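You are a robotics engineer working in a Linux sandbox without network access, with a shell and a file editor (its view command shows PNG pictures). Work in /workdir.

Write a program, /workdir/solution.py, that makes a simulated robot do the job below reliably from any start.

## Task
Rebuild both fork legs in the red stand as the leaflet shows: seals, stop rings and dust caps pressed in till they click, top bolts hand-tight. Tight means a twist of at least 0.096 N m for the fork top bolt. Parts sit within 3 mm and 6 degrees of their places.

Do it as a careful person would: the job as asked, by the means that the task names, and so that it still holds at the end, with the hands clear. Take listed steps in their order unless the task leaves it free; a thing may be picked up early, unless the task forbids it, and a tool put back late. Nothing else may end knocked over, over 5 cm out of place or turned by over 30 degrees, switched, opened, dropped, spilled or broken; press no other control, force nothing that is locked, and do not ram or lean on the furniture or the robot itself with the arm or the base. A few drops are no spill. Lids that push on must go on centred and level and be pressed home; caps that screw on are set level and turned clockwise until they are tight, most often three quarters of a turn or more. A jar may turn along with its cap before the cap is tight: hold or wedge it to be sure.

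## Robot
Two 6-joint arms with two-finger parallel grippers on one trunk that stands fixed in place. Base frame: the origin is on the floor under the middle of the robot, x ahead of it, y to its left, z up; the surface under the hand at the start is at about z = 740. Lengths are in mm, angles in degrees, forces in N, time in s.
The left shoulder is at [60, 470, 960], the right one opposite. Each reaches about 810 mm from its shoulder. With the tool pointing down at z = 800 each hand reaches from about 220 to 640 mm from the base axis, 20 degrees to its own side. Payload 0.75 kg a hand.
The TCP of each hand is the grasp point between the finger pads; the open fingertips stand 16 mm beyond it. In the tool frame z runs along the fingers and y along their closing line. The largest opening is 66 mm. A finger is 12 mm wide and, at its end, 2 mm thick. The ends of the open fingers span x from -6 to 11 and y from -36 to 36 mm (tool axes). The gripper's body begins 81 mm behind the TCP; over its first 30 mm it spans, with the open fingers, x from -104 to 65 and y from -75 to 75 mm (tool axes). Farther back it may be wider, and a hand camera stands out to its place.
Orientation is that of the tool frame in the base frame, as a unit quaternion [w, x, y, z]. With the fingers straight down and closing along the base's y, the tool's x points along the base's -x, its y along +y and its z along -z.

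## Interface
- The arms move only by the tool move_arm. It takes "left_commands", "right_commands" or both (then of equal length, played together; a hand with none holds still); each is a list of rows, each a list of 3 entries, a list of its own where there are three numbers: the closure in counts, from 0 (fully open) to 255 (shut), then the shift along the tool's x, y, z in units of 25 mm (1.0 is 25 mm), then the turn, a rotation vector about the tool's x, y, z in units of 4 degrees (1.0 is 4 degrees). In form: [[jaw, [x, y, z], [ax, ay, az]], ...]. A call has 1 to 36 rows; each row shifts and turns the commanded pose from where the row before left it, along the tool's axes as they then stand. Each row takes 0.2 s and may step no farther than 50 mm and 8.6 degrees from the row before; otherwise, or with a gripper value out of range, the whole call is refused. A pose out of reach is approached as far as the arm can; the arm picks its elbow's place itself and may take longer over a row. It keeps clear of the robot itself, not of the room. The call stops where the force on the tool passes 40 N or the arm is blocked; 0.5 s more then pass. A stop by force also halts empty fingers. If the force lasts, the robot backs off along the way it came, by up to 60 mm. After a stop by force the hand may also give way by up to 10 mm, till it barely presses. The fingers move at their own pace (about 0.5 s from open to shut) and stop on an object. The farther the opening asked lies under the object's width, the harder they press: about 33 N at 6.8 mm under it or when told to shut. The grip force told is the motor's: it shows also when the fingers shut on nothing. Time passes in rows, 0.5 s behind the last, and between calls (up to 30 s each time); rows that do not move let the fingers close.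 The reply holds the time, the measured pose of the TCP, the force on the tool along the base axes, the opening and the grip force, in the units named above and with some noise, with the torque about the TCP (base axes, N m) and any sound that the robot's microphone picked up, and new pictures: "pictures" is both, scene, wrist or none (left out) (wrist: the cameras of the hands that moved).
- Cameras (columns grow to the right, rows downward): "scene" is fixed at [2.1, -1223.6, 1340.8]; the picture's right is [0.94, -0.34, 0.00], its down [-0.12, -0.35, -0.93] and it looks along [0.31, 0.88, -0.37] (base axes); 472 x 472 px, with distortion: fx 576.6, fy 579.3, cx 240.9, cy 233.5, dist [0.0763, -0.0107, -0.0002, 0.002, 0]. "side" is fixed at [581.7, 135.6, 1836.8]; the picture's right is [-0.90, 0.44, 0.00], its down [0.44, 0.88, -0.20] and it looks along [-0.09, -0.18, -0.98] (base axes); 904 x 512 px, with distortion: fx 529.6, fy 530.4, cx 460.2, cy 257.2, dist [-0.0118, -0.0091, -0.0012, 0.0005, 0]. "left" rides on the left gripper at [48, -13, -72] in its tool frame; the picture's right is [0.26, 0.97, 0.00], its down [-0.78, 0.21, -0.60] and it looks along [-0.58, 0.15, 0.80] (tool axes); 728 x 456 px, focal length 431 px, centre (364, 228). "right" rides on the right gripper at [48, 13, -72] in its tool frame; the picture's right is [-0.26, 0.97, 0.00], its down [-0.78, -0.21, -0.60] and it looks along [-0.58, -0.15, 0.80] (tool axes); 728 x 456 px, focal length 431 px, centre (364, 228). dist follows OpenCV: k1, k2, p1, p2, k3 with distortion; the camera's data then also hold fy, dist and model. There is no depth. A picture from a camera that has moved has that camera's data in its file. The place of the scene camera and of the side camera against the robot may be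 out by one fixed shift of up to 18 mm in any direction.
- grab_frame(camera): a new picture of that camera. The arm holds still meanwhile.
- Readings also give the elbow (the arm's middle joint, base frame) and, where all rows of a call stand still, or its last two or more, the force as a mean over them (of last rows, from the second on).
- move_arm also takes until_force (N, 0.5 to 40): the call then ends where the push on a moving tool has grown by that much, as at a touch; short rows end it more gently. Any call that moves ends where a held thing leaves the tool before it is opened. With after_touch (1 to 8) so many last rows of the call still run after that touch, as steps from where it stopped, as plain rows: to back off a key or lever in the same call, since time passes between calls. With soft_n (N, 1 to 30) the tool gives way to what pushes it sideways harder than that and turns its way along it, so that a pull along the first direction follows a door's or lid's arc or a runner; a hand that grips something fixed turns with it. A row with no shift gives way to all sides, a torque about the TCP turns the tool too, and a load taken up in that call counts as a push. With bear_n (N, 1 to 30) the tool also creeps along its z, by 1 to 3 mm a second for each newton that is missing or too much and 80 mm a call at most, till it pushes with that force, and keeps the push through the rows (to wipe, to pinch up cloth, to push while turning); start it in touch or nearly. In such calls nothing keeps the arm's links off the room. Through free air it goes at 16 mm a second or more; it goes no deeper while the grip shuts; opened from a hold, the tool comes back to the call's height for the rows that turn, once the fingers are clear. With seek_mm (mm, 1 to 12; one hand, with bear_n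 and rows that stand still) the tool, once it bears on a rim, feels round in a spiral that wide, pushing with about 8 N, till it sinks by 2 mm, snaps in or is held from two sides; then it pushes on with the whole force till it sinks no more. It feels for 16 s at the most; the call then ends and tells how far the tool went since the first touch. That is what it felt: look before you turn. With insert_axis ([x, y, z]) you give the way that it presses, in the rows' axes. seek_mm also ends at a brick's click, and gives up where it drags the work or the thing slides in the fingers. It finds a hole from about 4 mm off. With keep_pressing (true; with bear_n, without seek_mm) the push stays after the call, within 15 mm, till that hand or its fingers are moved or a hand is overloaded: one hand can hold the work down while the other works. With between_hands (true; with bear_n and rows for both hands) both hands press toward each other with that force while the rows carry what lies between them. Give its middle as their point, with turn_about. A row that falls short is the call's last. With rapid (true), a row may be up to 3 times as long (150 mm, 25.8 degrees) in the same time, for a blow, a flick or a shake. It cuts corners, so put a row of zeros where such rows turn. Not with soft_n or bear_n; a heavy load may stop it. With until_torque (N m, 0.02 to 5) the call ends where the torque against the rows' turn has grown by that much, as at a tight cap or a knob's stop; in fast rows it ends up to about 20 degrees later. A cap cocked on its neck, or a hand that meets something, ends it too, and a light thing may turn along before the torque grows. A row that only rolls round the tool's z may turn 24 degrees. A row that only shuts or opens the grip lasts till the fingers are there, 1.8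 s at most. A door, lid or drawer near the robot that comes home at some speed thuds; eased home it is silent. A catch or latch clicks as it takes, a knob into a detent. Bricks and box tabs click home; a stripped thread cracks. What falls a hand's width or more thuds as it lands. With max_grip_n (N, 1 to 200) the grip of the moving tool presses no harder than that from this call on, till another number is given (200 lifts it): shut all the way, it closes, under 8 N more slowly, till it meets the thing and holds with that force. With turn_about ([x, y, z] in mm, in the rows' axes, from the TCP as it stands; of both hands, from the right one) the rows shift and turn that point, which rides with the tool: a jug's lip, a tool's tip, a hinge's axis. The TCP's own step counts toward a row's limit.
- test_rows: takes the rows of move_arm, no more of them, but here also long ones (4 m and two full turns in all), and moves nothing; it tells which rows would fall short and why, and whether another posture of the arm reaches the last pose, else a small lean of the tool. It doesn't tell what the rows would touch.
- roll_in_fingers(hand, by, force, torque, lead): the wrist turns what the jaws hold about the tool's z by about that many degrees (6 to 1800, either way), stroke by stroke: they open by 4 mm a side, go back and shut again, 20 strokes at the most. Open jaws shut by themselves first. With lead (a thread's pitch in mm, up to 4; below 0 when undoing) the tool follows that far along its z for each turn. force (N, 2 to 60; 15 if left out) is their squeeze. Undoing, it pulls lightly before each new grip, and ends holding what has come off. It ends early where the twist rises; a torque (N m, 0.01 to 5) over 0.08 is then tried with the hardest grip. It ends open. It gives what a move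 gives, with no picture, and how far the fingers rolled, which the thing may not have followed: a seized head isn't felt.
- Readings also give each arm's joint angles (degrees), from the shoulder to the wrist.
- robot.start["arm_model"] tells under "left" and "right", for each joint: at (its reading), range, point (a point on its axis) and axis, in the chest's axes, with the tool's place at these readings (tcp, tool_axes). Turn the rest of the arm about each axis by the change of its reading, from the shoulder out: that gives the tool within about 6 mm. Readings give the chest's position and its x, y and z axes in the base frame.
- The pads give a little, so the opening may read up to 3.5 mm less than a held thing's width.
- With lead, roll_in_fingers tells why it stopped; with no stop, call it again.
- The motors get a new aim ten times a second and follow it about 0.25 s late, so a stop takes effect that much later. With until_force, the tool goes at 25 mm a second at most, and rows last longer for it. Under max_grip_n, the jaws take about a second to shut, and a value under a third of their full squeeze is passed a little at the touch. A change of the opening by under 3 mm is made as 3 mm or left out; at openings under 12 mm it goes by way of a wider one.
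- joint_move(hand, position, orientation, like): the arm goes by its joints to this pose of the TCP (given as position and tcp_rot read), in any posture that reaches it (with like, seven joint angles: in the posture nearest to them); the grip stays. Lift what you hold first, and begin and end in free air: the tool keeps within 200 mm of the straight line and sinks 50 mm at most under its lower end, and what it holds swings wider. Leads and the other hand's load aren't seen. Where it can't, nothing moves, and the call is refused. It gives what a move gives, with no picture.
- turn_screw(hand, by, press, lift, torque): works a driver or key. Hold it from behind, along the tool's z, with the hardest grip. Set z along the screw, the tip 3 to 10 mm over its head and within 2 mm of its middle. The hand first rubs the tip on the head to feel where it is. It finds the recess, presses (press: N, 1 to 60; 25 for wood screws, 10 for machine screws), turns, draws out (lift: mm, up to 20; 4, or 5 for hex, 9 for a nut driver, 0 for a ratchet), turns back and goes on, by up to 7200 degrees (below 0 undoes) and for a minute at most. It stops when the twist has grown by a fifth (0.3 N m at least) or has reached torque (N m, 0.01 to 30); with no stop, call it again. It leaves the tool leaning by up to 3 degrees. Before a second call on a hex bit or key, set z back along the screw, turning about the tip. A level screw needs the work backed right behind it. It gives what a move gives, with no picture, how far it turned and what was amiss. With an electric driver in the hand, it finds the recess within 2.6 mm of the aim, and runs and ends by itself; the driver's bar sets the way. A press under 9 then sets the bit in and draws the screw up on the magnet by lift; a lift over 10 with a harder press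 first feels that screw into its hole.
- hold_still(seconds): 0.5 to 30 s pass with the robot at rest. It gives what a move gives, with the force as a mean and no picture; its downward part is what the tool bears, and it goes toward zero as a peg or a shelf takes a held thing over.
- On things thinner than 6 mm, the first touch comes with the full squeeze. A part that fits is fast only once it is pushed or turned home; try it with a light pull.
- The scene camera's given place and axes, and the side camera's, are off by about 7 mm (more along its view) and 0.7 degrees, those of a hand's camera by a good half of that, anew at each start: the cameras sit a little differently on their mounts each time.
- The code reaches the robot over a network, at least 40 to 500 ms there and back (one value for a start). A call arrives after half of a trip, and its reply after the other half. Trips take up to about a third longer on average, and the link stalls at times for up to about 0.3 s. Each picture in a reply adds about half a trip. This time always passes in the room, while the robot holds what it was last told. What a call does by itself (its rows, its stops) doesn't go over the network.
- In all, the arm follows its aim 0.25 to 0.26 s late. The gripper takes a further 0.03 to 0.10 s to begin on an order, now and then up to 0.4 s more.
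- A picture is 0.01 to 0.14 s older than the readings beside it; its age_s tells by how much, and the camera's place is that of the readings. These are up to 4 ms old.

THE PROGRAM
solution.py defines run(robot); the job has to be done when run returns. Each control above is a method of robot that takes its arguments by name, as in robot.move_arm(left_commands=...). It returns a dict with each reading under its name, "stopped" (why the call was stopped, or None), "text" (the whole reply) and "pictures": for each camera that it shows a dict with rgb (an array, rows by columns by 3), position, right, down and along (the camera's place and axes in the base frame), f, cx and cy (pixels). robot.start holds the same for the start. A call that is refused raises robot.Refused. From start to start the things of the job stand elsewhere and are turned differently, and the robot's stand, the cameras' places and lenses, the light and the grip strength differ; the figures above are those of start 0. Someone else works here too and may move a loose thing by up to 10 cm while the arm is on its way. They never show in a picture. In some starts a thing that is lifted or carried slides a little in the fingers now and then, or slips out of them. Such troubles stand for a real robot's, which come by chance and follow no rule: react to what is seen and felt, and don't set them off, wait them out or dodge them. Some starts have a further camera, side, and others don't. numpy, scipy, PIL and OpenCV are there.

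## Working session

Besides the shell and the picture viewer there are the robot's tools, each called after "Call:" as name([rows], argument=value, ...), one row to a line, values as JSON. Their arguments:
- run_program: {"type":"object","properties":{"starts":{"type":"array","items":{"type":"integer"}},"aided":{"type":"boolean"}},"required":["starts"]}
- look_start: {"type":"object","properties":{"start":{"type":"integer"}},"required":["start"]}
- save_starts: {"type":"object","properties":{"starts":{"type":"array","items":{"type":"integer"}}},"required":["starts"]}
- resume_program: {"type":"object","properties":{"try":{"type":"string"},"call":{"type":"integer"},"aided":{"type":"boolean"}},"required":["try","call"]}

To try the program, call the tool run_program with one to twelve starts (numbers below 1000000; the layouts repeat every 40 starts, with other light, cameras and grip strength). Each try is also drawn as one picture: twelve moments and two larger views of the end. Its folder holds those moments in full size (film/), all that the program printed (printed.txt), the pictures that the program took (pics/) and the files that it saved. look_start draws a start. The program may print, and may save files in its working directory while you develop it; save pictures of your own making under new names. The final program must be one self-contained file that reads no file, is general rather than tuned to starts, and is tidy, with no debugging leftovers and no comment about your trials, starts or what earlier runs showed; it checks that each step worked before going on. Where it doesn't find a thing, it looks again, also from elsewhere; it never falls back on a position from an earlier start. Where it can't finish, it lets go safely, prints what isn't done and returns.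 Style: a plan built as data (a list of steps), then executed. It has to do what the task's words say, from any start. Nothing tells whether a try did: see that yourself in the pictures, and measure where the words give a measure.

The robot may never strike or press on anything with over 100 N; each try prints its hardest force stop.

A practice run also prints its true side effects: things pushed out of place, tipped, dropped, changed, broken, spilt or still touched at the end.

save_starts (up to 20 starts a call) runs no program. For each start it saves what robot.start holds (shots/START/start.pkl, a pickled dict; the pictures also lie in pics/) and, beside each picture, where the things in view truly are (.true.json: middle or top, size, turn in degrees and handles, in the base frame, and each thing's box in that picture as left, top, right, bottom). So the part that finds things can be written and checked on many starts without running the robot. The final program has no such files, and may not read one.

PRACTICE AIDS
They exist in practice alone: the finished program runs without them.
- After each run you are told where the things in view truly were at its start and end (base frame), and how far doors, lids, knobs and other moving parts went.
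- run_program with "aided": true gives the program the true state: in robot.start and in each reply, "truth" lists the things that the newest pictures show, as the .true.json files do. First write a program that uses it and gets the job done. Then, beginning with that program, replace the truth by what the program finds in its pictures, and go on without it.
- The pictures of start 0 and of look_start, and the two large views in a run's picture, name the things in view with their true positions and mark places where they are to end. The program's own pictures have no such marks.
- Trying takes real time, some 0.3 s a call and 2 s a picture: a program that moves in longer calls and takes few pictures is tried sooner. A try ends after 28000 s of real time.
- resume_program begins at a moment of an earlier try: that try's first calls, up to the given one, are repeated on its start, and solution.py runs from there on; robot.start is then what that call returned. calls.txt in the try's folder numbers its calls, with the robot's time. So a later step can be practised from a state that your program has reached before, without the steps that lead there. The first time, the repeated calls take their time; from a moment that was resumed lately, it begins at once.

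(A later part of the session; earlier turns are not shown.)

Call:
run_program(starts=[0,10,3], aided=true)

```text
start 0: the program crashed; ended at 4 s after 1 calls; force stops 0; side effects: none; picture: runs/039_start0/film.png
truly, at the start (base frame, mm): backing washer middle [327.0, 135.0, 764.0], turned -90.0 degrees; chrome fork tube middle [564.0, 225.0, 768.0], turned 0.0 degrees; damper rod middle [394.0, 180.0, 761.0], turned 0.0 degrees; short fork spring middle [504.0, 200.0, 764.0], turned 0.0 degrees; spring spacer middle [312.0, 63.0, 762.0], turned -65.0 degrees; backing washer middle [327.0, -135.0, 764.0], turned -90.0 degrees; chrome fork tube middle [564.0, -225.0, 768.0], turned -180.0 degrees; damper rod middle [394.0, -180.0, 761.0], turned 180.0 degrees; short fork spring middle [504.0, -200.0, 764.0], turned 180.0 degrees; spring spacer middle [389.0, -430.0, 753.0], turned 122.0 degrees; fork oil seal middle [499.0, 313.0, 754.0], turned -107.0 degrees; wire stop ring middle [327.0, 270.0, 764.0], turned -90.0 degrees; fork dust cap middle [281.0, 209.0, 754.0], turned 61.0 degrees; fork top bolt middle [442.0, 270.0, 761.0], turned -159.0 degrees; fork oil seal middle [277.0, -294.0, 750.0], turned -59.0 degrees; wire stop ring middle [327.0, -270.0, 764.0], turned -90.0 degrees
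truly, at the end (base frame, mm): backing washer middle [327.0, 135.0, 764.0], turned -90.0 degrees; chrome fork tube middle [564.0, 225.0, 768.0], turned 0.0 degrees; damper rod middle [394.0, 180.0, 761.0], turned 0.0 degrees; short fork spring middle [504.0, 200.0, 764.0], turned 0.0 degrees; spring spacer middle [312.0, 63.0, 762.0], turned -65.0 degrees; backing washer middle [327.0, -135.0, 764.0], turned -90.0 degrees; chrome fork tube middle [564.0, -225.0, 768.0], turned -180.0 degrees; damper rod middle [394.0, -180.0, 761.0], turned 180.0 degrees; short fork spring middle [504.0, -200.0, 764.0], turned 180.0 degrees; spring spacer middle [389.0, -430.0, 753.0], turned 122.0 degrees; fork oil seal middle [499.0, 313.0, 754.0], turned -107.0 degrees; wire stop ring middle [327.0, 270.0, 764.0], turned -90.0 degrees; fork dust cap middle [281.0, 209.0, 754.0], turned 61.0 degrees; fork top bolt middle [442.0, 270.0, 761.0], turned -159.0 degrees; fork oil seal middle [277.0, -294.0, 750.0], turned -59.0 degrees; wire stop ring middle [327.0, -270.0, 764.0], turned -90.0 degrees
Traceback (most recent call last):
  File "solution.py", line 1188, in run
    n=len(log); S[h]=len(crew.survey(crew.arms[h])); c=crew.calibrations[h]; print(h,len(log)-n,S[h],len(c.views),c.x)
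                         ~~~~~~~~~~~^^^^^^^^^^^^^^
  File "solution.py", line 1037, in survey
    self.find_kit(arm)
    ~~~~~~~~~~~~~^^^^^
  File "solution.py", line 1031, in find_kit
    raise Trouble("the %s hand's camera does not find the tray" % arm.hand)
<run_path>.Trouble: the left hand's camera does not find the tray

start 10: the program crashed; ended at 4 s after 1 calls; force stops 0; side effects: none; picture: runs/039_start10/film.png
truly, at the start (base frame, mm): backing washer middle [477.0, 85.0, 764.0], turned -90.0 degrees; chrome fork tube middle [714.0, 175.0, 768.0], turned 0.0 degrees; damper rod middle [544.0, 130.0, 761.0], turned 0.0 degrees; short fork spring middle [654.0, 150.0, 764.0], turned 0.0 degrees; spring spacer middle [626.0, 285.0, 762.0], turned 176.0 degrees; backing washer middle [477.0, -185.0, 764.0], turned -90.0 degrees; chrome fork tube middle [714.0, -275.0, 768.0], turned -180.0 degrees; damper rod middle [544.0, -230.0, 761.0], turned 180.0 degrees; short fork spring middle [654.0, -250.0, 764.0], turned -180.0 degrees; spring spacer middle [407.0, -269.0, 750.0], turned 92.0 degrees; fork oil seal middle [431.0, 140.0, 751.0], turned 75.0 degrees; wire stop ring middle [477.0, 220.0, 764.0], turned -90.0 degrees; fork dust cap middle [456.0, 305.0, 757.0], turned 61.0 degrees; fork top bolt middle [562.0, 299.0, 761.0], turned 95.0 degrees; fork oil seal middle [593.0, -215.0, 754.0], turned 36.0 degrees; wire stop ring middle [477.0, -320.0, 764.0], turned -90.0 degrees
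truly, at the end (base frame, mm): backing washer middle [477.0, 85.0, 764.0], turned -90.0 degrees; chrome fork tube middle [714.0, 175.0, 768.0], turned 0.0 degrees; damper rod middle [544.0, 130.0, 761.0], turned 0.0 degrees; short fork spring middle [654.0, 150.0, 764.0], turned 0.0 degrees; spring spacer middle [626.0, 285.0, 762.0], turned 176.0 degrees; backing washer middle [477.0, -185.0, 764.0], turned -90.0 degrees; chrome fork tube middle [714.0, -275.0, 768.0], turned -180.0 degrees; damper rod middle [544.0, -230.0, 761.0], turned 180.0 degrees; short fork spring middle [654.0, -250.0, 764.0], turned -180.0 degrees; spring spacer middle [407.0, -269.0, 750.0], turned 92.0 degrees; fork oil seal middle [431.0, 140.0, 751.0], turned 75.0 degrees; wire stop ring middle [477.0, 220.0, 764.0], turned -90.0 degrees; fork dust cap middle [456.0, 305.0, 757.0], turned 61.0 degrees; fork top bolt middle [562.0, 299.0, 761.0], turned 95.0 degrees; fork oil seal middle [593.0, -215.0, 754.0], turned 36.0 degrees; wire stop ring middle [477.0, -320.0, 764.0], turned -90.0 degrees
Traceback (most recent call last):
  File "solution.py", line 1188, in run
    n=len(log); S[h]=len(crew.survey(crew.arms[h])); c=crew.calibrations[h]; print(h,len(log)-n,S[h],len(c.views),c.x)
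                         ~~~~~~~~~~~^^^^^^^^^^^^^^
  File "solution.py", line 1037, in survey
    self.find_kit(arm)
    ~~~~~~~~~~~~~^^^^^
  File "solution.py", line 1031, in find_kit
    raise Trouble("the %s hand's camera does not find the tray" % arm.hand)
<run_path>.Trouble: the left hand's camera does not find the tray

start 3: the program crashed; ended at 4 s after 1 calls; force stops 0; side effects: none; picture: runs/039_start3/film.png
truly, at the start (base frame, mm): backing washer middle [327.0, 135.0, 764.0], turned -90.0 degrees; chrome fork tube middle [564.0, 225.0, 768.0], turned 0.0 degrees; damper rod middle [394.0, 180.0, 761.0], turned 0.0 degrees; short fork spring middle [504.0, 200.0, 764.0], turned 0.0 degrees; spring spacer middle [466.0, 234.0, 762.0], turned 117.0 degrees; backing washer middle [327.0, -135.0, 764.0], turned -90.0 degrees; chrome fork tube middle [564.0, -225.0, 768.0], turned -180.0 degrees; damper rod middle [394.0, -180.0, 761.0], turned 180.0 degrees; short fork spring middle [504.0, -200.0, 764.0], turned 180.0 degrees; spring spacer middle [438.0, -262.0, 762.0], turned 146.0 degrees; fork oil seal middle [323.0, -90.0, 754.0], turned -45.0 degrees; wire stop ring middle [327.0, 270.0, 764.0], turned -90.0 degrees; fork dust cap middle [338.0, 65.0, 757.0], turned 22.0 degrees; fork top bolt middle [633.0, -24.0, 753.0], turned 93.0 degrees; fork oil seal middle [337.0, -177.0, 754.0], turned -84.0 degrees; wire stop ring middle [327.0, -270.0, 764.0], turned -90.0 degrees
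truly, at the end (base frame, mm): backing washer middle [327.0, 135.0, 764.0], turned -90.0 degrees; chrome fork tube middle [564.0, 225.0, 768.0], turned 0.0 degrees; damper rod middle [394.0, 180.0, 761.0], turned 0.0 degrees; short fork spring middle [504.0, 200.0, 764.0], turned 0.0 degrees; spring spacer middle [466.0, 234.0, 762.0], turned 117.0 degrees; backing washer middle [327.0, -135.0, 764.0], turned -90.0 degrees; chrome fork tube middle [564.0, -225.0, 768.0], turned -180.0 degrees; damper rod middle [394.0, -180.0, 761.0], turned 180.0 degrees; short fork spring middle [504.0, -200.0, 764.0], turned 180.0 degrees; spring spacer middle [438.0, -262.0, 762.0], turned 146.0 degrees; fork oil seal middle [323.0, -90.0, 754.0], turned -45.0 degrees; wire stop ring middle [327.0, 270.0, 764.0], turned -90.0 degrees; fork dust cap middle [338.0, 65.0, 757.0], turned 22.0 degrees; fork top bolt middle [633.0, -24.0, 753.0], turned 93.0 degrees; fork oil seal middle [337.0, -177.0, 754.0], turned -84.0 degrees; wire stop ring middle [327.0, -270.0, 764.0], turned -90.0 degrees
Traceback (most recent call last):
  File "solution.py", line 1188, in run
    n=len(log); S[h]=len(crew.survey(crew.arms[h])); c=crew.calibrations[h]; print(h,len(log)-n,S[h],len(c.views),c.x)
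                         ~~~~~~~~~~~^^^^^^^^^^^^^^
  File "solution.py", line 1037, in survey
    self.find_kit(arm)
    ~~~~~~~~~~~~~^^^^^
  File "solution.py", line 1031, in find_kit
    raise Trouble("the %s hand's camera does not find the tray" % arm.hand)
<run_path>.Trouble: the left hand's camera does not find the tray
```

```bash
cd /workdir && ls && ls src exp tools && wc -l src/*.py
```

```text
exp
pics
runs
shots
solution.py
src
start0
tools
view
exp:
e1.py
e10.py
e11.py
e12.py
e13.py
e14.py
e15.py
e16.py
e17.py
e18.py
e19.py
e2.py
e20.py
e21.py
e22.py
e3.py
e4.py
e5.py
e6.py
e7.py
e8.py
e9.py
h.py
s1.py

src:
10_geometry.py
15_shapes.py
20_world.py
30_arm.py
40_vision.py
50_calibration.py
55_looking.py
65_grasps.py

tools:
__pycache__
armfit.py
build.py
caltest.py
defl.py
defl2.py
defl3.py
dev.py
gauge.py
kin.py
kitfit.py
layouts.py
lib.py
meas.py
mont.py
ortho.py
reach.py
sfm.py
show.py
truths.py
  166 src/10_geometry.py
   94 src/15_shapes.py
   80 src/20_world.py
  226 src/30_arm.py
  190 src/40_vision.py
  150 src/50_calibration.py
  131 src/55_looking.py
  123 src/65_grasps.py
 1160 total
```

```bash
cd /workdir && cat src/10_geometry.py src/15_shapes.py src/20_world.py
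```

```text
"""Rebuilds two fork legs with two soft arms and their hand cameras.

Lengths are in mm and angles in degrees. All places are given in the frame of the kit (tray and stand), which is
found anew at each start, together with the errors of each arm's joint readings and of its camera mount.
"""
import itertools
from dataclasses import dataclass, field

import cv2
import numpy as np
from scipy.optimize import least_squares
from scipy.spatial import ConvexHull
from scipy.spatial.transform import Rotation

# ---------------------------------------------------------------------------------------------------- geometry

X, Y, Z = np.eye(3)


def unit(v):
    v = np.asarray(v, float)
    return v / (np.linalg.norm(v, axis=-1, keepdims=True) + 1e-12)


def norm(v):
    return np.linalg.norm(v, axis=-1)


def angle_between(a, b):
    return np.degrees(np.arccos(np.clip(np.sum(unit(a) * unit(b), -1), -1, 1)))


def about(axis, degrees):
    """Rotation matrices about the coordinate axis 0, 1 or 2, for one angle or an array of them."""
    a = np.radians(degrees)
    i, j = (axis + 1) % 3, (axis + 2) % 3
    m = np.zeros(np.shape(a) + (3, 3))
    m[..., axis, axis] = 1
    m[..., i, i] = m[..., j, j] = np.cos(a)
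    m[..., j, i] = np.sin(a)
    m[..., i, j] = -np.sin(a)
    return m


def turn(vector):
    return cv2.Rodrigues(np.radians(np.asarray(vector, float)))[0]


def turn_vector(matrix):
    return Rotation.from_matrix(matrix).as_rotvec(degrees=True)


def turn_onto(a, b):
    """The shortest rotation that takes direction a to direction b."""
    return turn(unit(np.cross(a, b)) * angle_between(a, b))


def frame(position=(0, 0, 0), axes=np.eye(3)):
    position, axes = np.asarray(position, float), np.asarray(axes, float)
    m = np.zeros(np.broadcast_shapes(position.shape[:-1], axes.shape[:-2]) + (4, 4))
    m[..., :3, :3], m[..., :3, 3], m[..., 3, 3] = axes, position, 1
    return m


def frame_along(position, axis):
    """A frame whose z is the given axis."""
    z = unit(axis)
    x = unit(np.cross(Y if abs(z[1]) < 0.8 else X, z))
    return frame(position, np.c_[x, np.cross(z, x), z])


def inverse(pose):
    axes = np.swapaxes(pose[..., :3, :3], -1, -2)
    return frame(-(axes @ pose[..., :3, 3:])[..., 0], axes)


def carry(pose, points):
    return np.asarray(points, float) @ np.swapaxes(pose[..., :3, :3], -1, -2) + (
        pose[:3, 3] if pose.ndim == 2 else pose[:, None, :3, 3])


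def shifted(pose, by):
    return frame(pose[..., :3, 3] + by, pose[..., :3, :3])


def blend(a, b, share):
    return frame(a[:3, 3] + share * (b[:3, 3] - a[:3, 3]),
                 a[:3, :3] @ turn(share * turn_vector(a[:3, :3].T @ b[:3, :3])))


def leaning(heading, tilt, roll):
    """Tool axes: the fingers lean from straight down toward a heading; at roll 180 the camera is on top."""
    return about(2, heading) @ about(1, 180 - np.asarray(tilt, float)) @ about(2, roll)


def circle(radius, height=0.0, count=24):
    a = np.arange(count) * 2 * np.pi / count
    return np.c_[radius * np.cos(a), radius * np.sin(a), np.full(count, float(height))]


# ---------------------------------------------------------------------------------------------------- the robot's build

HANDS = ("left", "right")
SIDE = {"left": 1, "right": -1}
SHOULDER = {hand: np.array([60.0, 470 * SIDE[hand], 960]) for hand in HANDS}
UPPER_ARM, FOREARM, WRIST_TO_TCP = np.array([60.0, 0, 300]), 300.0, 199.7
READING_SIGN = {"left": np.array([-1.0, 1, 1, -1, 1, -1]), "right": np.ones(6)}
JOINT_LOW = np.array([-120.0, -95, 24, -170, 9, -170])
JOINT_HIGH = np.array([120.0, 66, 165, 170, 118, 170])
FULL_GAP = 66.0


def forward(q):
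    """Tool pose, elbow and wrist for joint angles, from the shoulder."""
    q = np.asarray(q, float)
    upper = about(2, q[..., 0]) @ about(1, q[..., 1])
    fore = upper @ about(1, q[..., 2])
    elbow = upper @ UPPER_ARM
    wrist = elbow + FOREARM * fore[..., 2]
    axes = fore @ about(2, q[..., 3]) @ about(1, q[..., 4]) @ about(2, q[..., 5])
    return frame(wrist + WRIST_TO_TCP * axes[..., 2], axes), elbow, wrist


def backward(pose):
    """Joint angles (elbow up, wrist bent forward) for tool poses given from the shoulder."""
    axes = pose[..., :3, :3]
    w = pose[..., :3, 3] - WRIST_TO_TCP * axes[..., 2]
    upper, d = norm(UPPER_ARM), norm(w)
    waist = np.degrees(np.arctan2(w[..., 1], w[..., 0]))
    slope = np.degrees(np.arctan2(norm(w[..., :2]), w[..., 2]))
    at_shoulder = np.degrees(np.arccos(np.clip((upper ** 2 + d * d - FOREARM ** 2) / (2 * upper * d), -1, 1)))
    at_wrist = np.degrees(np.arccos(np.clip((FOREARM ** 2 + d * d - upper ** 2) / (2 * FOREARM * d), -1, 1)))
    shoulder = slope - at_shoulder - np.degrees(np.arctan2(UPPER_ARM[0], UPPER_ARM[2]))
    m = np.swapaxes(about(2, waist) @ about(1, slope + at_wrist), -1, -2) @ axes
    return np.stack([waist, shoulder, slope + at_wrist - shoulder,
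                     np.degrees(np.arctan2(m[..., 1, 2], m[..., 0, 2])),
                     np.degrees(np.arccos(np.clip(m[..., 2, 2], -1, 1))),
                     np.degrees(np.arctan2(m[..., 2, 1], -m[..., 2, 0]))], -1)


def joint_room(q):
    """How many degrees the tightest joint has left; below 0 the pose is out of reach."""
    return np.minimum(q - JOINT_LOW, JOINT_HIGH - q).min(-1)


def jacobian(q):
    """Shift (mm) and turn (degrees) of the tool for a degree of each joint."""
    poses = forward(np.vstack([q, q + 1e-3 * np.eye(6)]))[0]
    return 1e3 * np.c_[poses[1:, :3, 3] - poses[0, :3, 3], turn_vector(poses[1:, :3, :3] @ poses[0, :3, :3].T)].T


def finger_balls(gap):
    """Balls (x, y, z, radius) on the faces of both fingers, in the tool frame."""
    tip = np.array([[-1.3, 0, 15.8], [8.5, 0, 15.8], [8.5, 2.2, 15.8], [-1.3, 2.2, 15.8]])
    root = np.array([[-24.0, 6, -47], [24, 6, -47], [21, 27, -47], [-21, 27, -47]])
    rings = [tip + (root - tip) * share for share in (0, 0.08, 0.17, 0.3, 0.45, 0.62, 0.8, 1)]
    one = np.vstack(rings + [(ring + np.roll(ring, 1, 0)) / 2 for ring in rings[3:]])
    one = np.vstack([np.c_[one, np.zeros(len(one))], [[x, 16, -56, 12] for x in (-16, 0, 17)]]) + [0, gap / 2, 0, 0]
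    return np.vstack([one, one * [1, -1, 1, 1]])


BODY_BALLS = np.array(
    [[x, y, -87, 14] for x in (-9, 9) for y in range(-63, 64, 21)]
    + [[x, y, z, 13] for x, z in ((-32, -91), (-52, -98), (-72, -102), (-93, -106), (-102, -112)) for y in (-12, 12)]
    + [[x, y, z, 13] for x, z in ((30, -90), (48, -83), (52, -100), (32, -112)) for y in (-18, 0, 18)]
    + [[0, 0, z, 34] for z in (-125, -155, -185, -205)], float)
# ---------------------------------------------------------------------------------------------------- turned shapes

def line_points(a, b, spacing):
    a, b = np.asarray(a, float), np.asarray(b, float)
    count = max(2, int(norm(b - a) / spacing))
    return a + (b - a) * ((np.arange(count) + 0.5) / count)[:, None], np.tile(unit(b - a), (count, 1))


def joined(pieces):
    return np.vstack([p for p, _ in pieces]), np.vstack([t for _, t in pieces])


class Shape:
    """A body of revolution about z. Its profile lists (radius, height, whether that circle shows as an edge)."""
    CELL = 0.2
    round_up_to = np.inf

    def __init__(self, *profile):
        self.profile = np.array(profile, float)
        self.radius, self.bottom, self.top = self.profile[:, 0].max(), self.profile[:, 1].min(), self.profile[:, 1].max()
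        self.length = self.top - self.bottom
        self.spacing = max(1.2, self.length / 60)
        corners = np.rint((self.profile[:, :2] - [0, self.bottom]) / self.CELL).astype(np.int32) + [0, 4]
        solid = np.zeros((corners[:, 1].max() + 5, corners[:, 0].max() + 5), np.uint8)
        self.solid = cv2.erode(cv2.fillPoly(solid, [corners], 1), np.ones((5, 5), np.uint8)) > 0

    def hides(self, eye, points):
        """Whether the body lies between the eye and each point, all in the body's frame."""
        way = eye - points
        square, mixed = (way[:, :2] ** 2).sum(1) + 1e-9, (way[:, :2] * points[:, :2]).sum(1)
        root = np.sqrt(np.maximum(mixed ** 2 - square * ((points[:, :2] ** 2).sum(1) - self.radius ** 2), 0))
        ends = np.sort((np.array([self.bottom, self.top]) - points[:, 2:]) / (way[:, 2:] + 1e-9), 1)
        enter = np.maximum(np.maximum((-mixed - root) / square, ends[:, 0]), 0)
        leave = np.minimum(np.minimum((root - mixed) / square, ends[:, 1]), 1)
        hidden = leave > enter
        t = enter[hidden, None] + (leave - enter)[hidden, None] * np.linspace(0.01, 1, 28) ** 1.5
        p = points[hidden, None] + t[..., None] * way[hidden, None]
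        rows = np.clip(np.rint((p[..., 2] - self.bottom) / self.CELL).astype(int) + 4, 0, len(self.solid) - 1)
        columns = np.minimum(np.rint(norm(p[..., :2]) / self.CELL).astype(int), self.solid.shape[1] - 1)
        hidden[hidden] = self.solid[rows, columns].any(1)
        return hidden

    def edges(self, eye):
        """Points and tangents of the circles and outlines that the body itself does not hide from the eye."""
        pieces = []
        for (r, z, shown), (next_r, next_z, _) in zip(self.profile, np.roll(self.profile, -1, 0)):
            if shown:
                points = circle(r, z, 64)
                pieces.append((points, np.cross(Z, points) / r))
            if next_z - z > 1.6 and r > 0 and z < self.round_up_to:
                cosine = (r + (next_r - r) / (next_z - z) * (eye[2] - z)) / (norm(eye[:2]) + 1e-9)
                for side in (-1, 1) if abs(cosine) < 0.97 else ():
                    out = about(2, side * np.degrees(np.arccos(cosine))) @ unit(eye * [1, 1, 0])
                    pieces.append(line_points(r * out + Z * z, next_r * out + Z * next_z, self.spacing))
        points, tangents = joined(pieces)
        clear = ~self.hides(eye, points)
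        return points[clear], tangents[clear]


class HexHeaded(Shape):
    """A turned shape with a chamfered hexagon on top, one corner of it along x."""
    round_up_to, CORNER, CHAMFER, TOP_CORNER = 1.0, 11.2, 1.0, 10.3

    def edges(self, eye):
        foot, shoulder = circle(self.CORNER, 1.5, 6), circle(self.CORNER, self.top - self.CHAMFER, 6)
        top = circle(self.TOP_CORNER, self.top, 6)
        facing = ((eye - foot) * (foot + np.roll(foot, -1, 0)) * [1, 1, 0]).sum(1) > 0
        lines = [(top[k - 1], top[k]) for k in range(6)] + [(shoulder[k - 1], shoulder[k]) for k in range(6)]
        lines += [(foot[k - 1], foot[k]) for k in range(6) if facing[k - 1]]
        lines += [(foot[k], shoulder[k]) for k in range(6) if facing[k] or facing[k - 1]]
        points, tangents = joined([line_points(a, b, self.spacing) for a, b in lines])
        clear = ~self.hides(eye, points)
        return joined([super().edges(eye), (points[clear], tangents[clear])])


SHAPES = {
    "leg": Shape((13.3, 900, 0), (19, 900, 0), (19, 918, 0), (24, 935, 1), (24, 960.2, 1), (23.3, 961, 0),
                 (20, 961, 1), (19, 959.5, 0), (19, 939.5, 0), (13.3, 939.5, 0)),
    "tube top": Shape((11.05, 1036, 0), (13, 1036, 0), (13, 1065.3, 1), (12.2, 1066, 0), (11.05, 1066, 1)),
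    "driver": Shape((0, -30, 0), (17.7, -30, 1), (17.7, 18, 0), (21, 18, 1), (21, 28.5, 1), (19.25, 30, 1), (0, 30, 0)),
    "washer": Shape((13.9, -0.8, 0), (18, -0.8, 0), (18, 0.8, 1), (13.9, 0.8, 1)),
    "seal": Shape((13.4, -5, 1), (18.5, -5, 1), (18.5, 5, 1), (14.45, 5, 1), (13.4, 3, 0)),
    "ring": Shape((16.9, -0.6, 0), (17.95, -0.6, 0), (17.95, 0, 1), (16.9, 0, 1)),
    "tube": Shape((11, -130, 0), (12.2, -129.6, 1), (13, -128.8, 0), (13.05, -126.3, 1), (13.05, -111, 1), (13, -111, 0),
                  (13, 129.3, 1), (12.2, 130, 0), (11.05, 130, 1)),
    "cap": Shape((13.5, -8.5, 1), (17.6, -8.5, 1), (18.3, -7.5, 0), (18.3, -2.5, 0), (22.5, -2.5, 1), (22.5, 3.3, 1),
                 (16, 8.5, 1), (13.5, 8.5, 1)),
    "damper": Shape((0, -50, 0), (6.1, -50, 1), (6.1, 38, 0), (10.2, 38, 1), (10.3, 41.5, 1), (10.3, 46.5, 1),
                    (10, 50, 1), (0, 50, 0)),
    "spring": Shape((7, -60, 0), (9.5, -60, 1), (9.5, 60, 1), (7, 60, 1)),
    "spacer": Shape((7.2, -13, 1), (10, -13, 1), (10, 13, 1), (7.1, 13, 1)),
    "bolt": HexHeaded((0, -12.5, 0), (9.6, -12.5, 1), (10.42, -11.7, 0), (10.42, -1.2, 0), (13, -1.2, 1), (13, 0.9, 1),
                      (12.3, 1.5, 0), (9.9, 1.5, 0), (9.9, 11.5, 0), (9.0, 12.5, 0), (0, 12.5, 0)),
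}
# ---------------------------------------------------------------------------------------------------- the kit

TABLE, TRAY, RIM, TUBE_TOP = 740.0, 749.0, 961.0, 1066.0
TRAY_LOW, TRAY_HIGH = np.array([290.0, -380]), np.array([600.0, 380])
LEG = {hand: np.array([465.0, 60 * SIDE[hand], 0]) for hand in HANDS}
HOLDERS = {"washer": (327, 135, 763.6), "ring": (327, 270, 763.6), "damper": (394, 180, 761), "spring": (504, 200, 764),
           "tube": (564, 225.5, 768)}
DRIVER_HOME = np.array([335.0, 0, 779])

# Boxes as (least x, most x, least y, most y, top); those of the second list stand on both sides of the stand.
BOXES = [(150, 1300, -1000, 1000, TABLE), (290, 600, -380, 380, TRAY), (400, 530, -100, 100, 761),
         (440, 490, -98, 98, 800), (420, 510, -78, 78, 915),
         (622, 900, -700, -45, 780), (640, 900, -700, -45, 840), (667, 900, -700, -45, 900), (695, 900, -700, -45, 1015)]
PAIRED_BOXES = [(290, 600, 380, 390, 767), (382, 406, 139, 151, 758), (382, 406, 194, 206, 758), (490, 518, 154, 166, 760),
                (490, 518, 234, 246, 760), (547, 581, 129, 141, 763), (547, 581, 309, 321, 763)]
BOXES += PAIRED_BOXES + [(x0, x1, -y1, -y0, top) for x0, x1, y0, y1, top in PAIRED_BOXES]


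def floor_at(xy):
    return np.where(np.all((xy[..., :2] > TRAY_LOW) & (xy[..., :2] < TRAY_HIGH), -1), TRAY, TABLE)


def holder_pose(kind, hand):
    """Where the kit keeps a part: rings flat on their posts, rods level with their tops pointing outward."""
    return frame(np.multiply(HOLDERS[kind], [1, SIDE[hand], 1]), about(0, 0 if kind in ("washer", "ring") else -90 * SIDE[hand]))


@dataclass(eq=False)
class Part:
    kind: str
    pose: np.ndarray

    @property
    def shape(self):
        return SHAPES[self.kind]

    @property
    def place(self):
        return self.pose[:3, 3]


class Room:
    """What the arms have to keep clear of: boxes, upright columns and the loose parts."""
    FAR = 80.0

    def __init__(self):
        self.parts = []
        self.columns = {(hand, "leg"): (LEG[hand], 24, RIM) for hand in HANDS}
        self.columns.update({(hand, kind): (holder_pose(kind, hand)[:3, 3], SHAPES[kind].radius - 1, 762)
                             for hand in HANDS for kind in ("washer", "ring")})
        self.put_robot(np.zeros(3))

    def put_robot(self, origin):
        self.boxes = BOXES + [(origin[0] - 300, origin[0] + 180, origin[1] - 640, origin[1] + 640, 828)]
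        self.columns.update({(hand, "foot"): (origin + SHOULDER[hand], 100, 900) for hand in HANDS})

    def distance(self, points, skip=()):
        """Distance of each point from the nearest thing, up to FAR."""
        flat = points.reshape(-1, 3).astype(np.float32)
        order = np.argsort(flat[:, 2])
        x, y, z = flat[order].T.copy()
        nearest = np.full(len(z), self.FAR, np.float32)

        def meet(count, *gaps):
            outside = np.sqrt(sum(np.maximum(gap, 0) ** 2 for gap in gaps))
            nearest[:count] = np.minimum(nearest[:count], outside + np.minimum(np.maximum.reduce(gaps), 0))

        for x0, x1, y0, y1, top in self.boxes:
            n = np.searchsorted(z, top + self.FAR)
            meet(n, np.maximum(x0 - x[:n], x[:n] - x1), np.maximum(y0 - y[:n], y[:n] - y1), z[:n] - top)
        for name, (centre, radius, top) in self.columns.items():
            n = np.searchsorted(z, top + self.FAR) * (name not in skip)
            meet(n, np.hypot(x[:n] - centre[0], y[:n] - centre[1]) - radius, z[:n] - top)
        for part in self.parts:
            n = np.searchsorted(z, part.place[2] + 30 + self.FAR) * (part not in skip)
            local = carry(inverse(part.pose), flat[order[:n]])
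            meet(n, norm(local[:, :2]) - part.shape.radius, np.abs(local[:, 2]) - part.shape.top)
        result = np.empty_like(nearest)
        result[order] = nearest
        return result.reshape(points.shape[:-1])
```

```bash
cd /workdir && cat src/30_arm.py
```

```text
# ---------------------------------------------------------------------------------------------------- moving an arm

USUAL_PLAY = np.array([0.16, 0.9, 0.25, 0.12, 0.17, 0.1])
USUAL_SAG = np.array([0, -0.4, -0.2, 0, -0.15, 0])
STIFFNESS = np.array([0.75, 4.6, 4.0, 0.55, 0.9, 0.2])
TRAVEL_ROOM = 16.0
NO_LOAD = np.zeros((0, 4))


class Trouble(Exception):
    """A step went wrong; it is tried again from a fresh look."""


def read_pose(reply, hand):
    w, x, y, z = reply[hand + "_tcp_rot"]
    return frame(np.array(reply[hand + "_position"]) - SHOULDER[hand], Rotation.from_quat([x, y, z, w]).as_matrix())


class Arm:
    """One arm. Joint angles q are as read; the true pose in the kit's frame follows from offsets and base."""

    def __init__(self, robot, hand, room):
        self.robot, self.hand, self.room = robot, hand, room
        self.other = None
        self.base = SHOULDER[hand].copy()
        self.offsets = np.zeros(6)
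        self.sag, self.slack, self.heading = USUAL_SAG.copy(), USUAL_PLAY.copy(), np.zeros(6)
        self.jaw = 0
        self.load = NO_LOAD
        self.random = np.random.default_rng(1)
        self.take_in(robot.start)
        self.command = read_pose(robot.start, hand)

    def take_in(self, reply):
        """Joins the coarse joint readings with the finer reading of the tool's place."""
        self.reply = reply
        self.gap = reply[self.hand + "_finger_gap"]
        q = np.array(reply[self.hand + "_joint angles"])[[0, 1, 3, 4, 5, 6]] * READING_SIGN[self.hand]
        told, model = read_pose(reply, self.hand), forward(q)[0]
        weight = np.array([0.6, 0.6, 0.6, 1, 1, 1])
        miss = np.r_[told[:3, 3] - model[:3, 3], turn_vector(told[:3, :3] @ model[:3, :3].T)]
        self.q = q + np.linalg.lstsq(np.vstack([jacobian(q) * weight[:, None], np.eye(6)]),
                                     np.r_[miss * weight, np.zeros(6)], rcond=None)[0]

    def pose_at(self, q):
        return shifted(forward(q + self.offsets)[0], self.base)

    @property
    def pose(self):
        return self.pose_at(self.q)

    def joints_for(self, pose):
        return backward(shifted(pose, -self.base)) - self.offsets

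    # -- keeping clear

    def balls(self, q, gap=None, load=None):
        """Centres and radii of balls that cover fingers, hand, load and arm, for rows of joint angles."""
        pose, elbow, wrist = forward(np.atleast_2d(q) + self.offsets)
        hand = np.vstack([finger_balls(self.gap if gap is None else gap), self.load if load is None else load,
                          BODY_BALLS])
        share = np.linspace(0, 1, 7)[None, :, None]
        links = np.concatenate([elbow[:, None] + share * (wrist - elbow)[:, None], share[:, 2:] * elbow[:, None]], 1)
        return (np.concatenate([carry(pose, hand[:, :3]), links], 1) + self.base,
                np.r_[hand[:, 3], np.full(7, 38.0), np.full(5, 50.0)])

    def clearance(self, q, skip=(), gap=None, load=None, alone=False):
        """The room that each ball has; alone leaves the other arm out."""
        centres, radii = self.balls(q, gap, load)
        room = self.room.distance(centres, skip) - radii
        if alone:
            return room
        theirs, their_radii = self.other.balls(self.other.q)
        big, their_big = radii > 5, their_radii > 5
        apart = norm(centres[:, big, None] - theirs[0, their_big]) - radii[big, None] - their_radii[their_big]
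        room[:, big] = np.minimum(room[:, big], apart.min(2) - 25)
        return room

    def free_between(self, a, b, need):
        steps = int(np.ceil((np.abs(b - a) * [1, 1, 0.8, 0.4, 0.5, 0.3]).sum() / 1.6)) + 2
        path = np.linspace(a, b, steps)
        return all(self.clearance(part).min() >= need for part in (path[::5], path) if len(part))

    def route(self, goal):
        """Joint waypoints to the goal: straight, by way of a lift, or by two growing random trees."""
        start = self.q
        need = min(TRAVEL_ROOM, self.clearance(np.array([start, goal])).min() - 1.5)
        if self.free_between(start, goal, need):
            return [goal]
        trees = [[(end, None)] for end in (start, goal)]
        for tree in trees:
            for up, back in ((40, 0), (100, 20), (180, 50), (260, 90), (330, 130)):
                pose = self.pose_at(tree[0][0])
                q = self.joints_for(shifted(pose, Z * up - back * unit((pose[:3, 3] - self.base) * [1, 1, 0])))
                if joint_room(q) < 0 or not self.free_between(tree[-1][0], q, need):
                    break
                tree.append((q, len(tree) - 1))
        pairs = sorted(itertools.product(range(len(trees[0])), range(len(trees[1]))), key=sum)[1:]
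        for attempt in range(600):
            for i, j in pairs:
                if self.free_between(trees[0][i][0], trees[1][j][0], need):
                    return self.shortened(self.branch(trees[0], i)[::-1] + self.branch(trees[1], j), need)
            side = attempt % 2
            q = start + (goal - start) * self.random.uniform(0, 1, 6) + self.random.normal(0, 25, 6) - [0, 15, 0, 0, 0, 0]
            q = np.clip(q, JOINT_LOW, JOINT_HIGH)
            nearest = [int(np.argmin([np.abs(node - q).sum() for node, _ in tree])) for tree in trees]
            origin, pairs = trees[side][nearest[side]][0], []
            q = origin + (q - origin) * self.random.choice([0.15, 0.4, 1])
            if self.free_between(origin, q, need):
                trees[side].append((q, nearest[side]))
                nearest[side] = len(trees[side]) - 1
                pairs = [tuple(nearest)]
        raise Trouble("no free way for the %s arm" % self.hand)

    @staticmethod
    def branch(tree, index):
        nodes = []
        while index is not None:
            node, index = tree[index]
            nodes.append(node)
        return nodes

    def shortened(self, nodes, need):
        path, i = [], 0
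        while i < len(nodes) - 1:
            i = next(j for j in range(len(nodes) - 1, i, -1) if j == i + 1 or self.free_between(nodes[i], nodes[j], need))
            path.append(nodes[i])
        return path

    # -- commands

    def play(self, aims, jaws=None, **options):
        """Sends joint aims as rows and keeps track of the commanded pose. Gives the reason of a stop, if any."""
        rows, poses, pose = [], [], self.command
        for k, goal in enumerate(forward(np.array(aims))[0]):
            spin = turn_vector(pose[:3, :3].T @ goal[:3, :3])
            count = int(max(norm(goal[:3, 3] - pose[:3, 3]) / 49, norm(spin) / 8.5)) + 1
            step = (goal[:3, 3] - pose[:3, 3]) / count
            self.jaw = self.jaw if jaws is None else jaws[k]
            for _ in range(count):
                rows.append([int(self.jaw), (step @ pose[:3, :3] / 25).tolist(), (spin / count / 4).tolist()])
                pose = frame(pose[:3, 3] + step, pose[:3, :3] @ turn(spin / count))
                poses.append(pose)
        for first in range(0, len(rows), 36):
            reply = self.robot.move_arm(**{self.hand + "_commands": rows[first:first + 36]}, **options)
            self.take_in(reply)
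            self.other.take_in(reply)
            self.command = poses[first:first + 36][-1]
            if reply["stopped"] or "bear_n" in options:
                self.command = read_pose(reply, self.hand)
                return reply["stopped"]
        return None

    @property
    def aim(self):
        return backward(self.command)

    def follow(self, path, **options):
        """Leads the joints along a path. Each aim runs ahead by the slack that friction leaves, and by the sag."""
        start = self.q
        moves = np.diff(np.vstack([start, path]), axis=0)
        ways = np.sign(moves) * (np.abs(moves) * len(path) > 0.02)
        aims = list(path + self.sag + ways * self.slack)
        aims[-1] += 0.4 * self.slack * [0, ways[-1, 1] == 0, 0, 0, 0, 0]
        stopped = self.play([(self.aim + aims[0]) / 2] + aims + [aims[-1]] * 2 + [path[-1] + self.sag], **options)
        way = ways[-1]
        short = (path[-1] - self.q) * np.abs(way)
        short += 0.04 * way * ((self.q - start) * way < 0.015)
        if not stopped:
            reverse = (way * self.heading < 0) & (np.abs(path[-1] - start) < 2)
            self.slack = np.clip(self.slack + 0.2 * short * way * reverse, 0.6 * USUAL_PLAY, 1.7 * USUAL_PLAY)
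            self.sag = self.sag + np.clip(np.where(reverse, 0.3, 0.5) * short, -0.7, 0.7)
        self.heading = np.where(way == 0, self.heading, way)
        return stopped

    def travel(self, goal):
        """Goes to joint angles through free air."""
        drift = 0.6 * (self.sag - USUAL_SAG)
        self.command, self.sag = forward(self.aim - drift)[0], self.sag - drift
        path = [self.q]
        for q in self.route(goal):
            poses = forward(np.linspace(path[-1], q, 30))[0]
            pace = np.maximum(norm(np.diff(poses[:, :3, 3], axis=0)) / 42,
                              norm(turn_vector(np.swapaxes(poses[:-1, :3, :3], 1, 2) @ poses[1:, :3, :3])) / 8.0)
            path += list(np.linspace(path[-1], q, int(29 * pace.max()) + 2)[1:])
        stopped = self.follow(np.array(path[1:-1] + [goal + share * (path[-2] - goal) for share in (0.4, 0.1, 0)]))
        if stopped:
            raise Trouble("the %s arm was stopped: %s" % (self.hand, stopped))

    def glide(self, goal, pace=8.0, **options):
        """Goes straight to a pose, at so many mm a row."""
        start = self.pose
        count = int(max(norm(goal[:3, 3] - start[:3, 3]) / pace,
                        norm(turn_vector(start[:3, :3].T @ goal[:3, :3])) / 5)) + 1
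        shares = np.r_[np.arange(1, count), count - 0.3, count] / count
        return self.follow(self.joints_for(np.array([blend(start, goal, share) for share in shares])), **options)

    def settle(self, goal, point=np.zeros(3), within=0.5, height=1.0, lean=0.7, tries=12):
        """Nudges as few joints as will do till a point of the tool is where the goal pose has it."""
        for _ in range(tries):
            pose = self.pose
            miss = np.r_[carry(goal, point) - carry(pose, point), turn_vector(goal[:3, :3] @ pose[:3, :3].T)]
            if norm(miss[:2]) < within and abs(miss[2]) < height and norm(miss[3:]) < lean:
                return True
            moves = jacobian(self.q + self.offsets)
            moves[:3] += np.cross(np.radians(moves[3:].T), pose[:3, :3] @ point).T
            weight = 1 / np.array([within, within, height, lean, lean, lean])
            best = None
            for used in itertools.product((0, 1), repeat=6):
                m = moves * weight[:, None] * used
                change = np.linalg.solve(m.T @ m + np.eye(6), m.T @ (miss * weight))
                cost = ((m @ change - miss * weight) ** 2).sum() + change @ change + (0.04 * norm(m.T)) @ (0.04 * norm(m.T))
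                best = (cost, change) if best is None or cost < best[0] else best
            if self.follow(self.q + best[1][None]):
                break
        return False

    def give(self, point, force):
        """How far the joints give way to a force that the tool exerts at a point."""
        lever = self.pose[:3, :3] @ point
        moves = jacobian(self.q + self.offsets)
        return (np.degrees(moves[:3].T @ force) + moves[3:].T @ np.cross(lever, force)) / 1000 / STIFFNESS

    def set_gap(self, gap, rows=1, **options):
        self.jaw = int(np.clip(round(255 * (1 - gap / FULL_GAP)), 0, 255))
        self.play([self.aim] * rows, **options)
```

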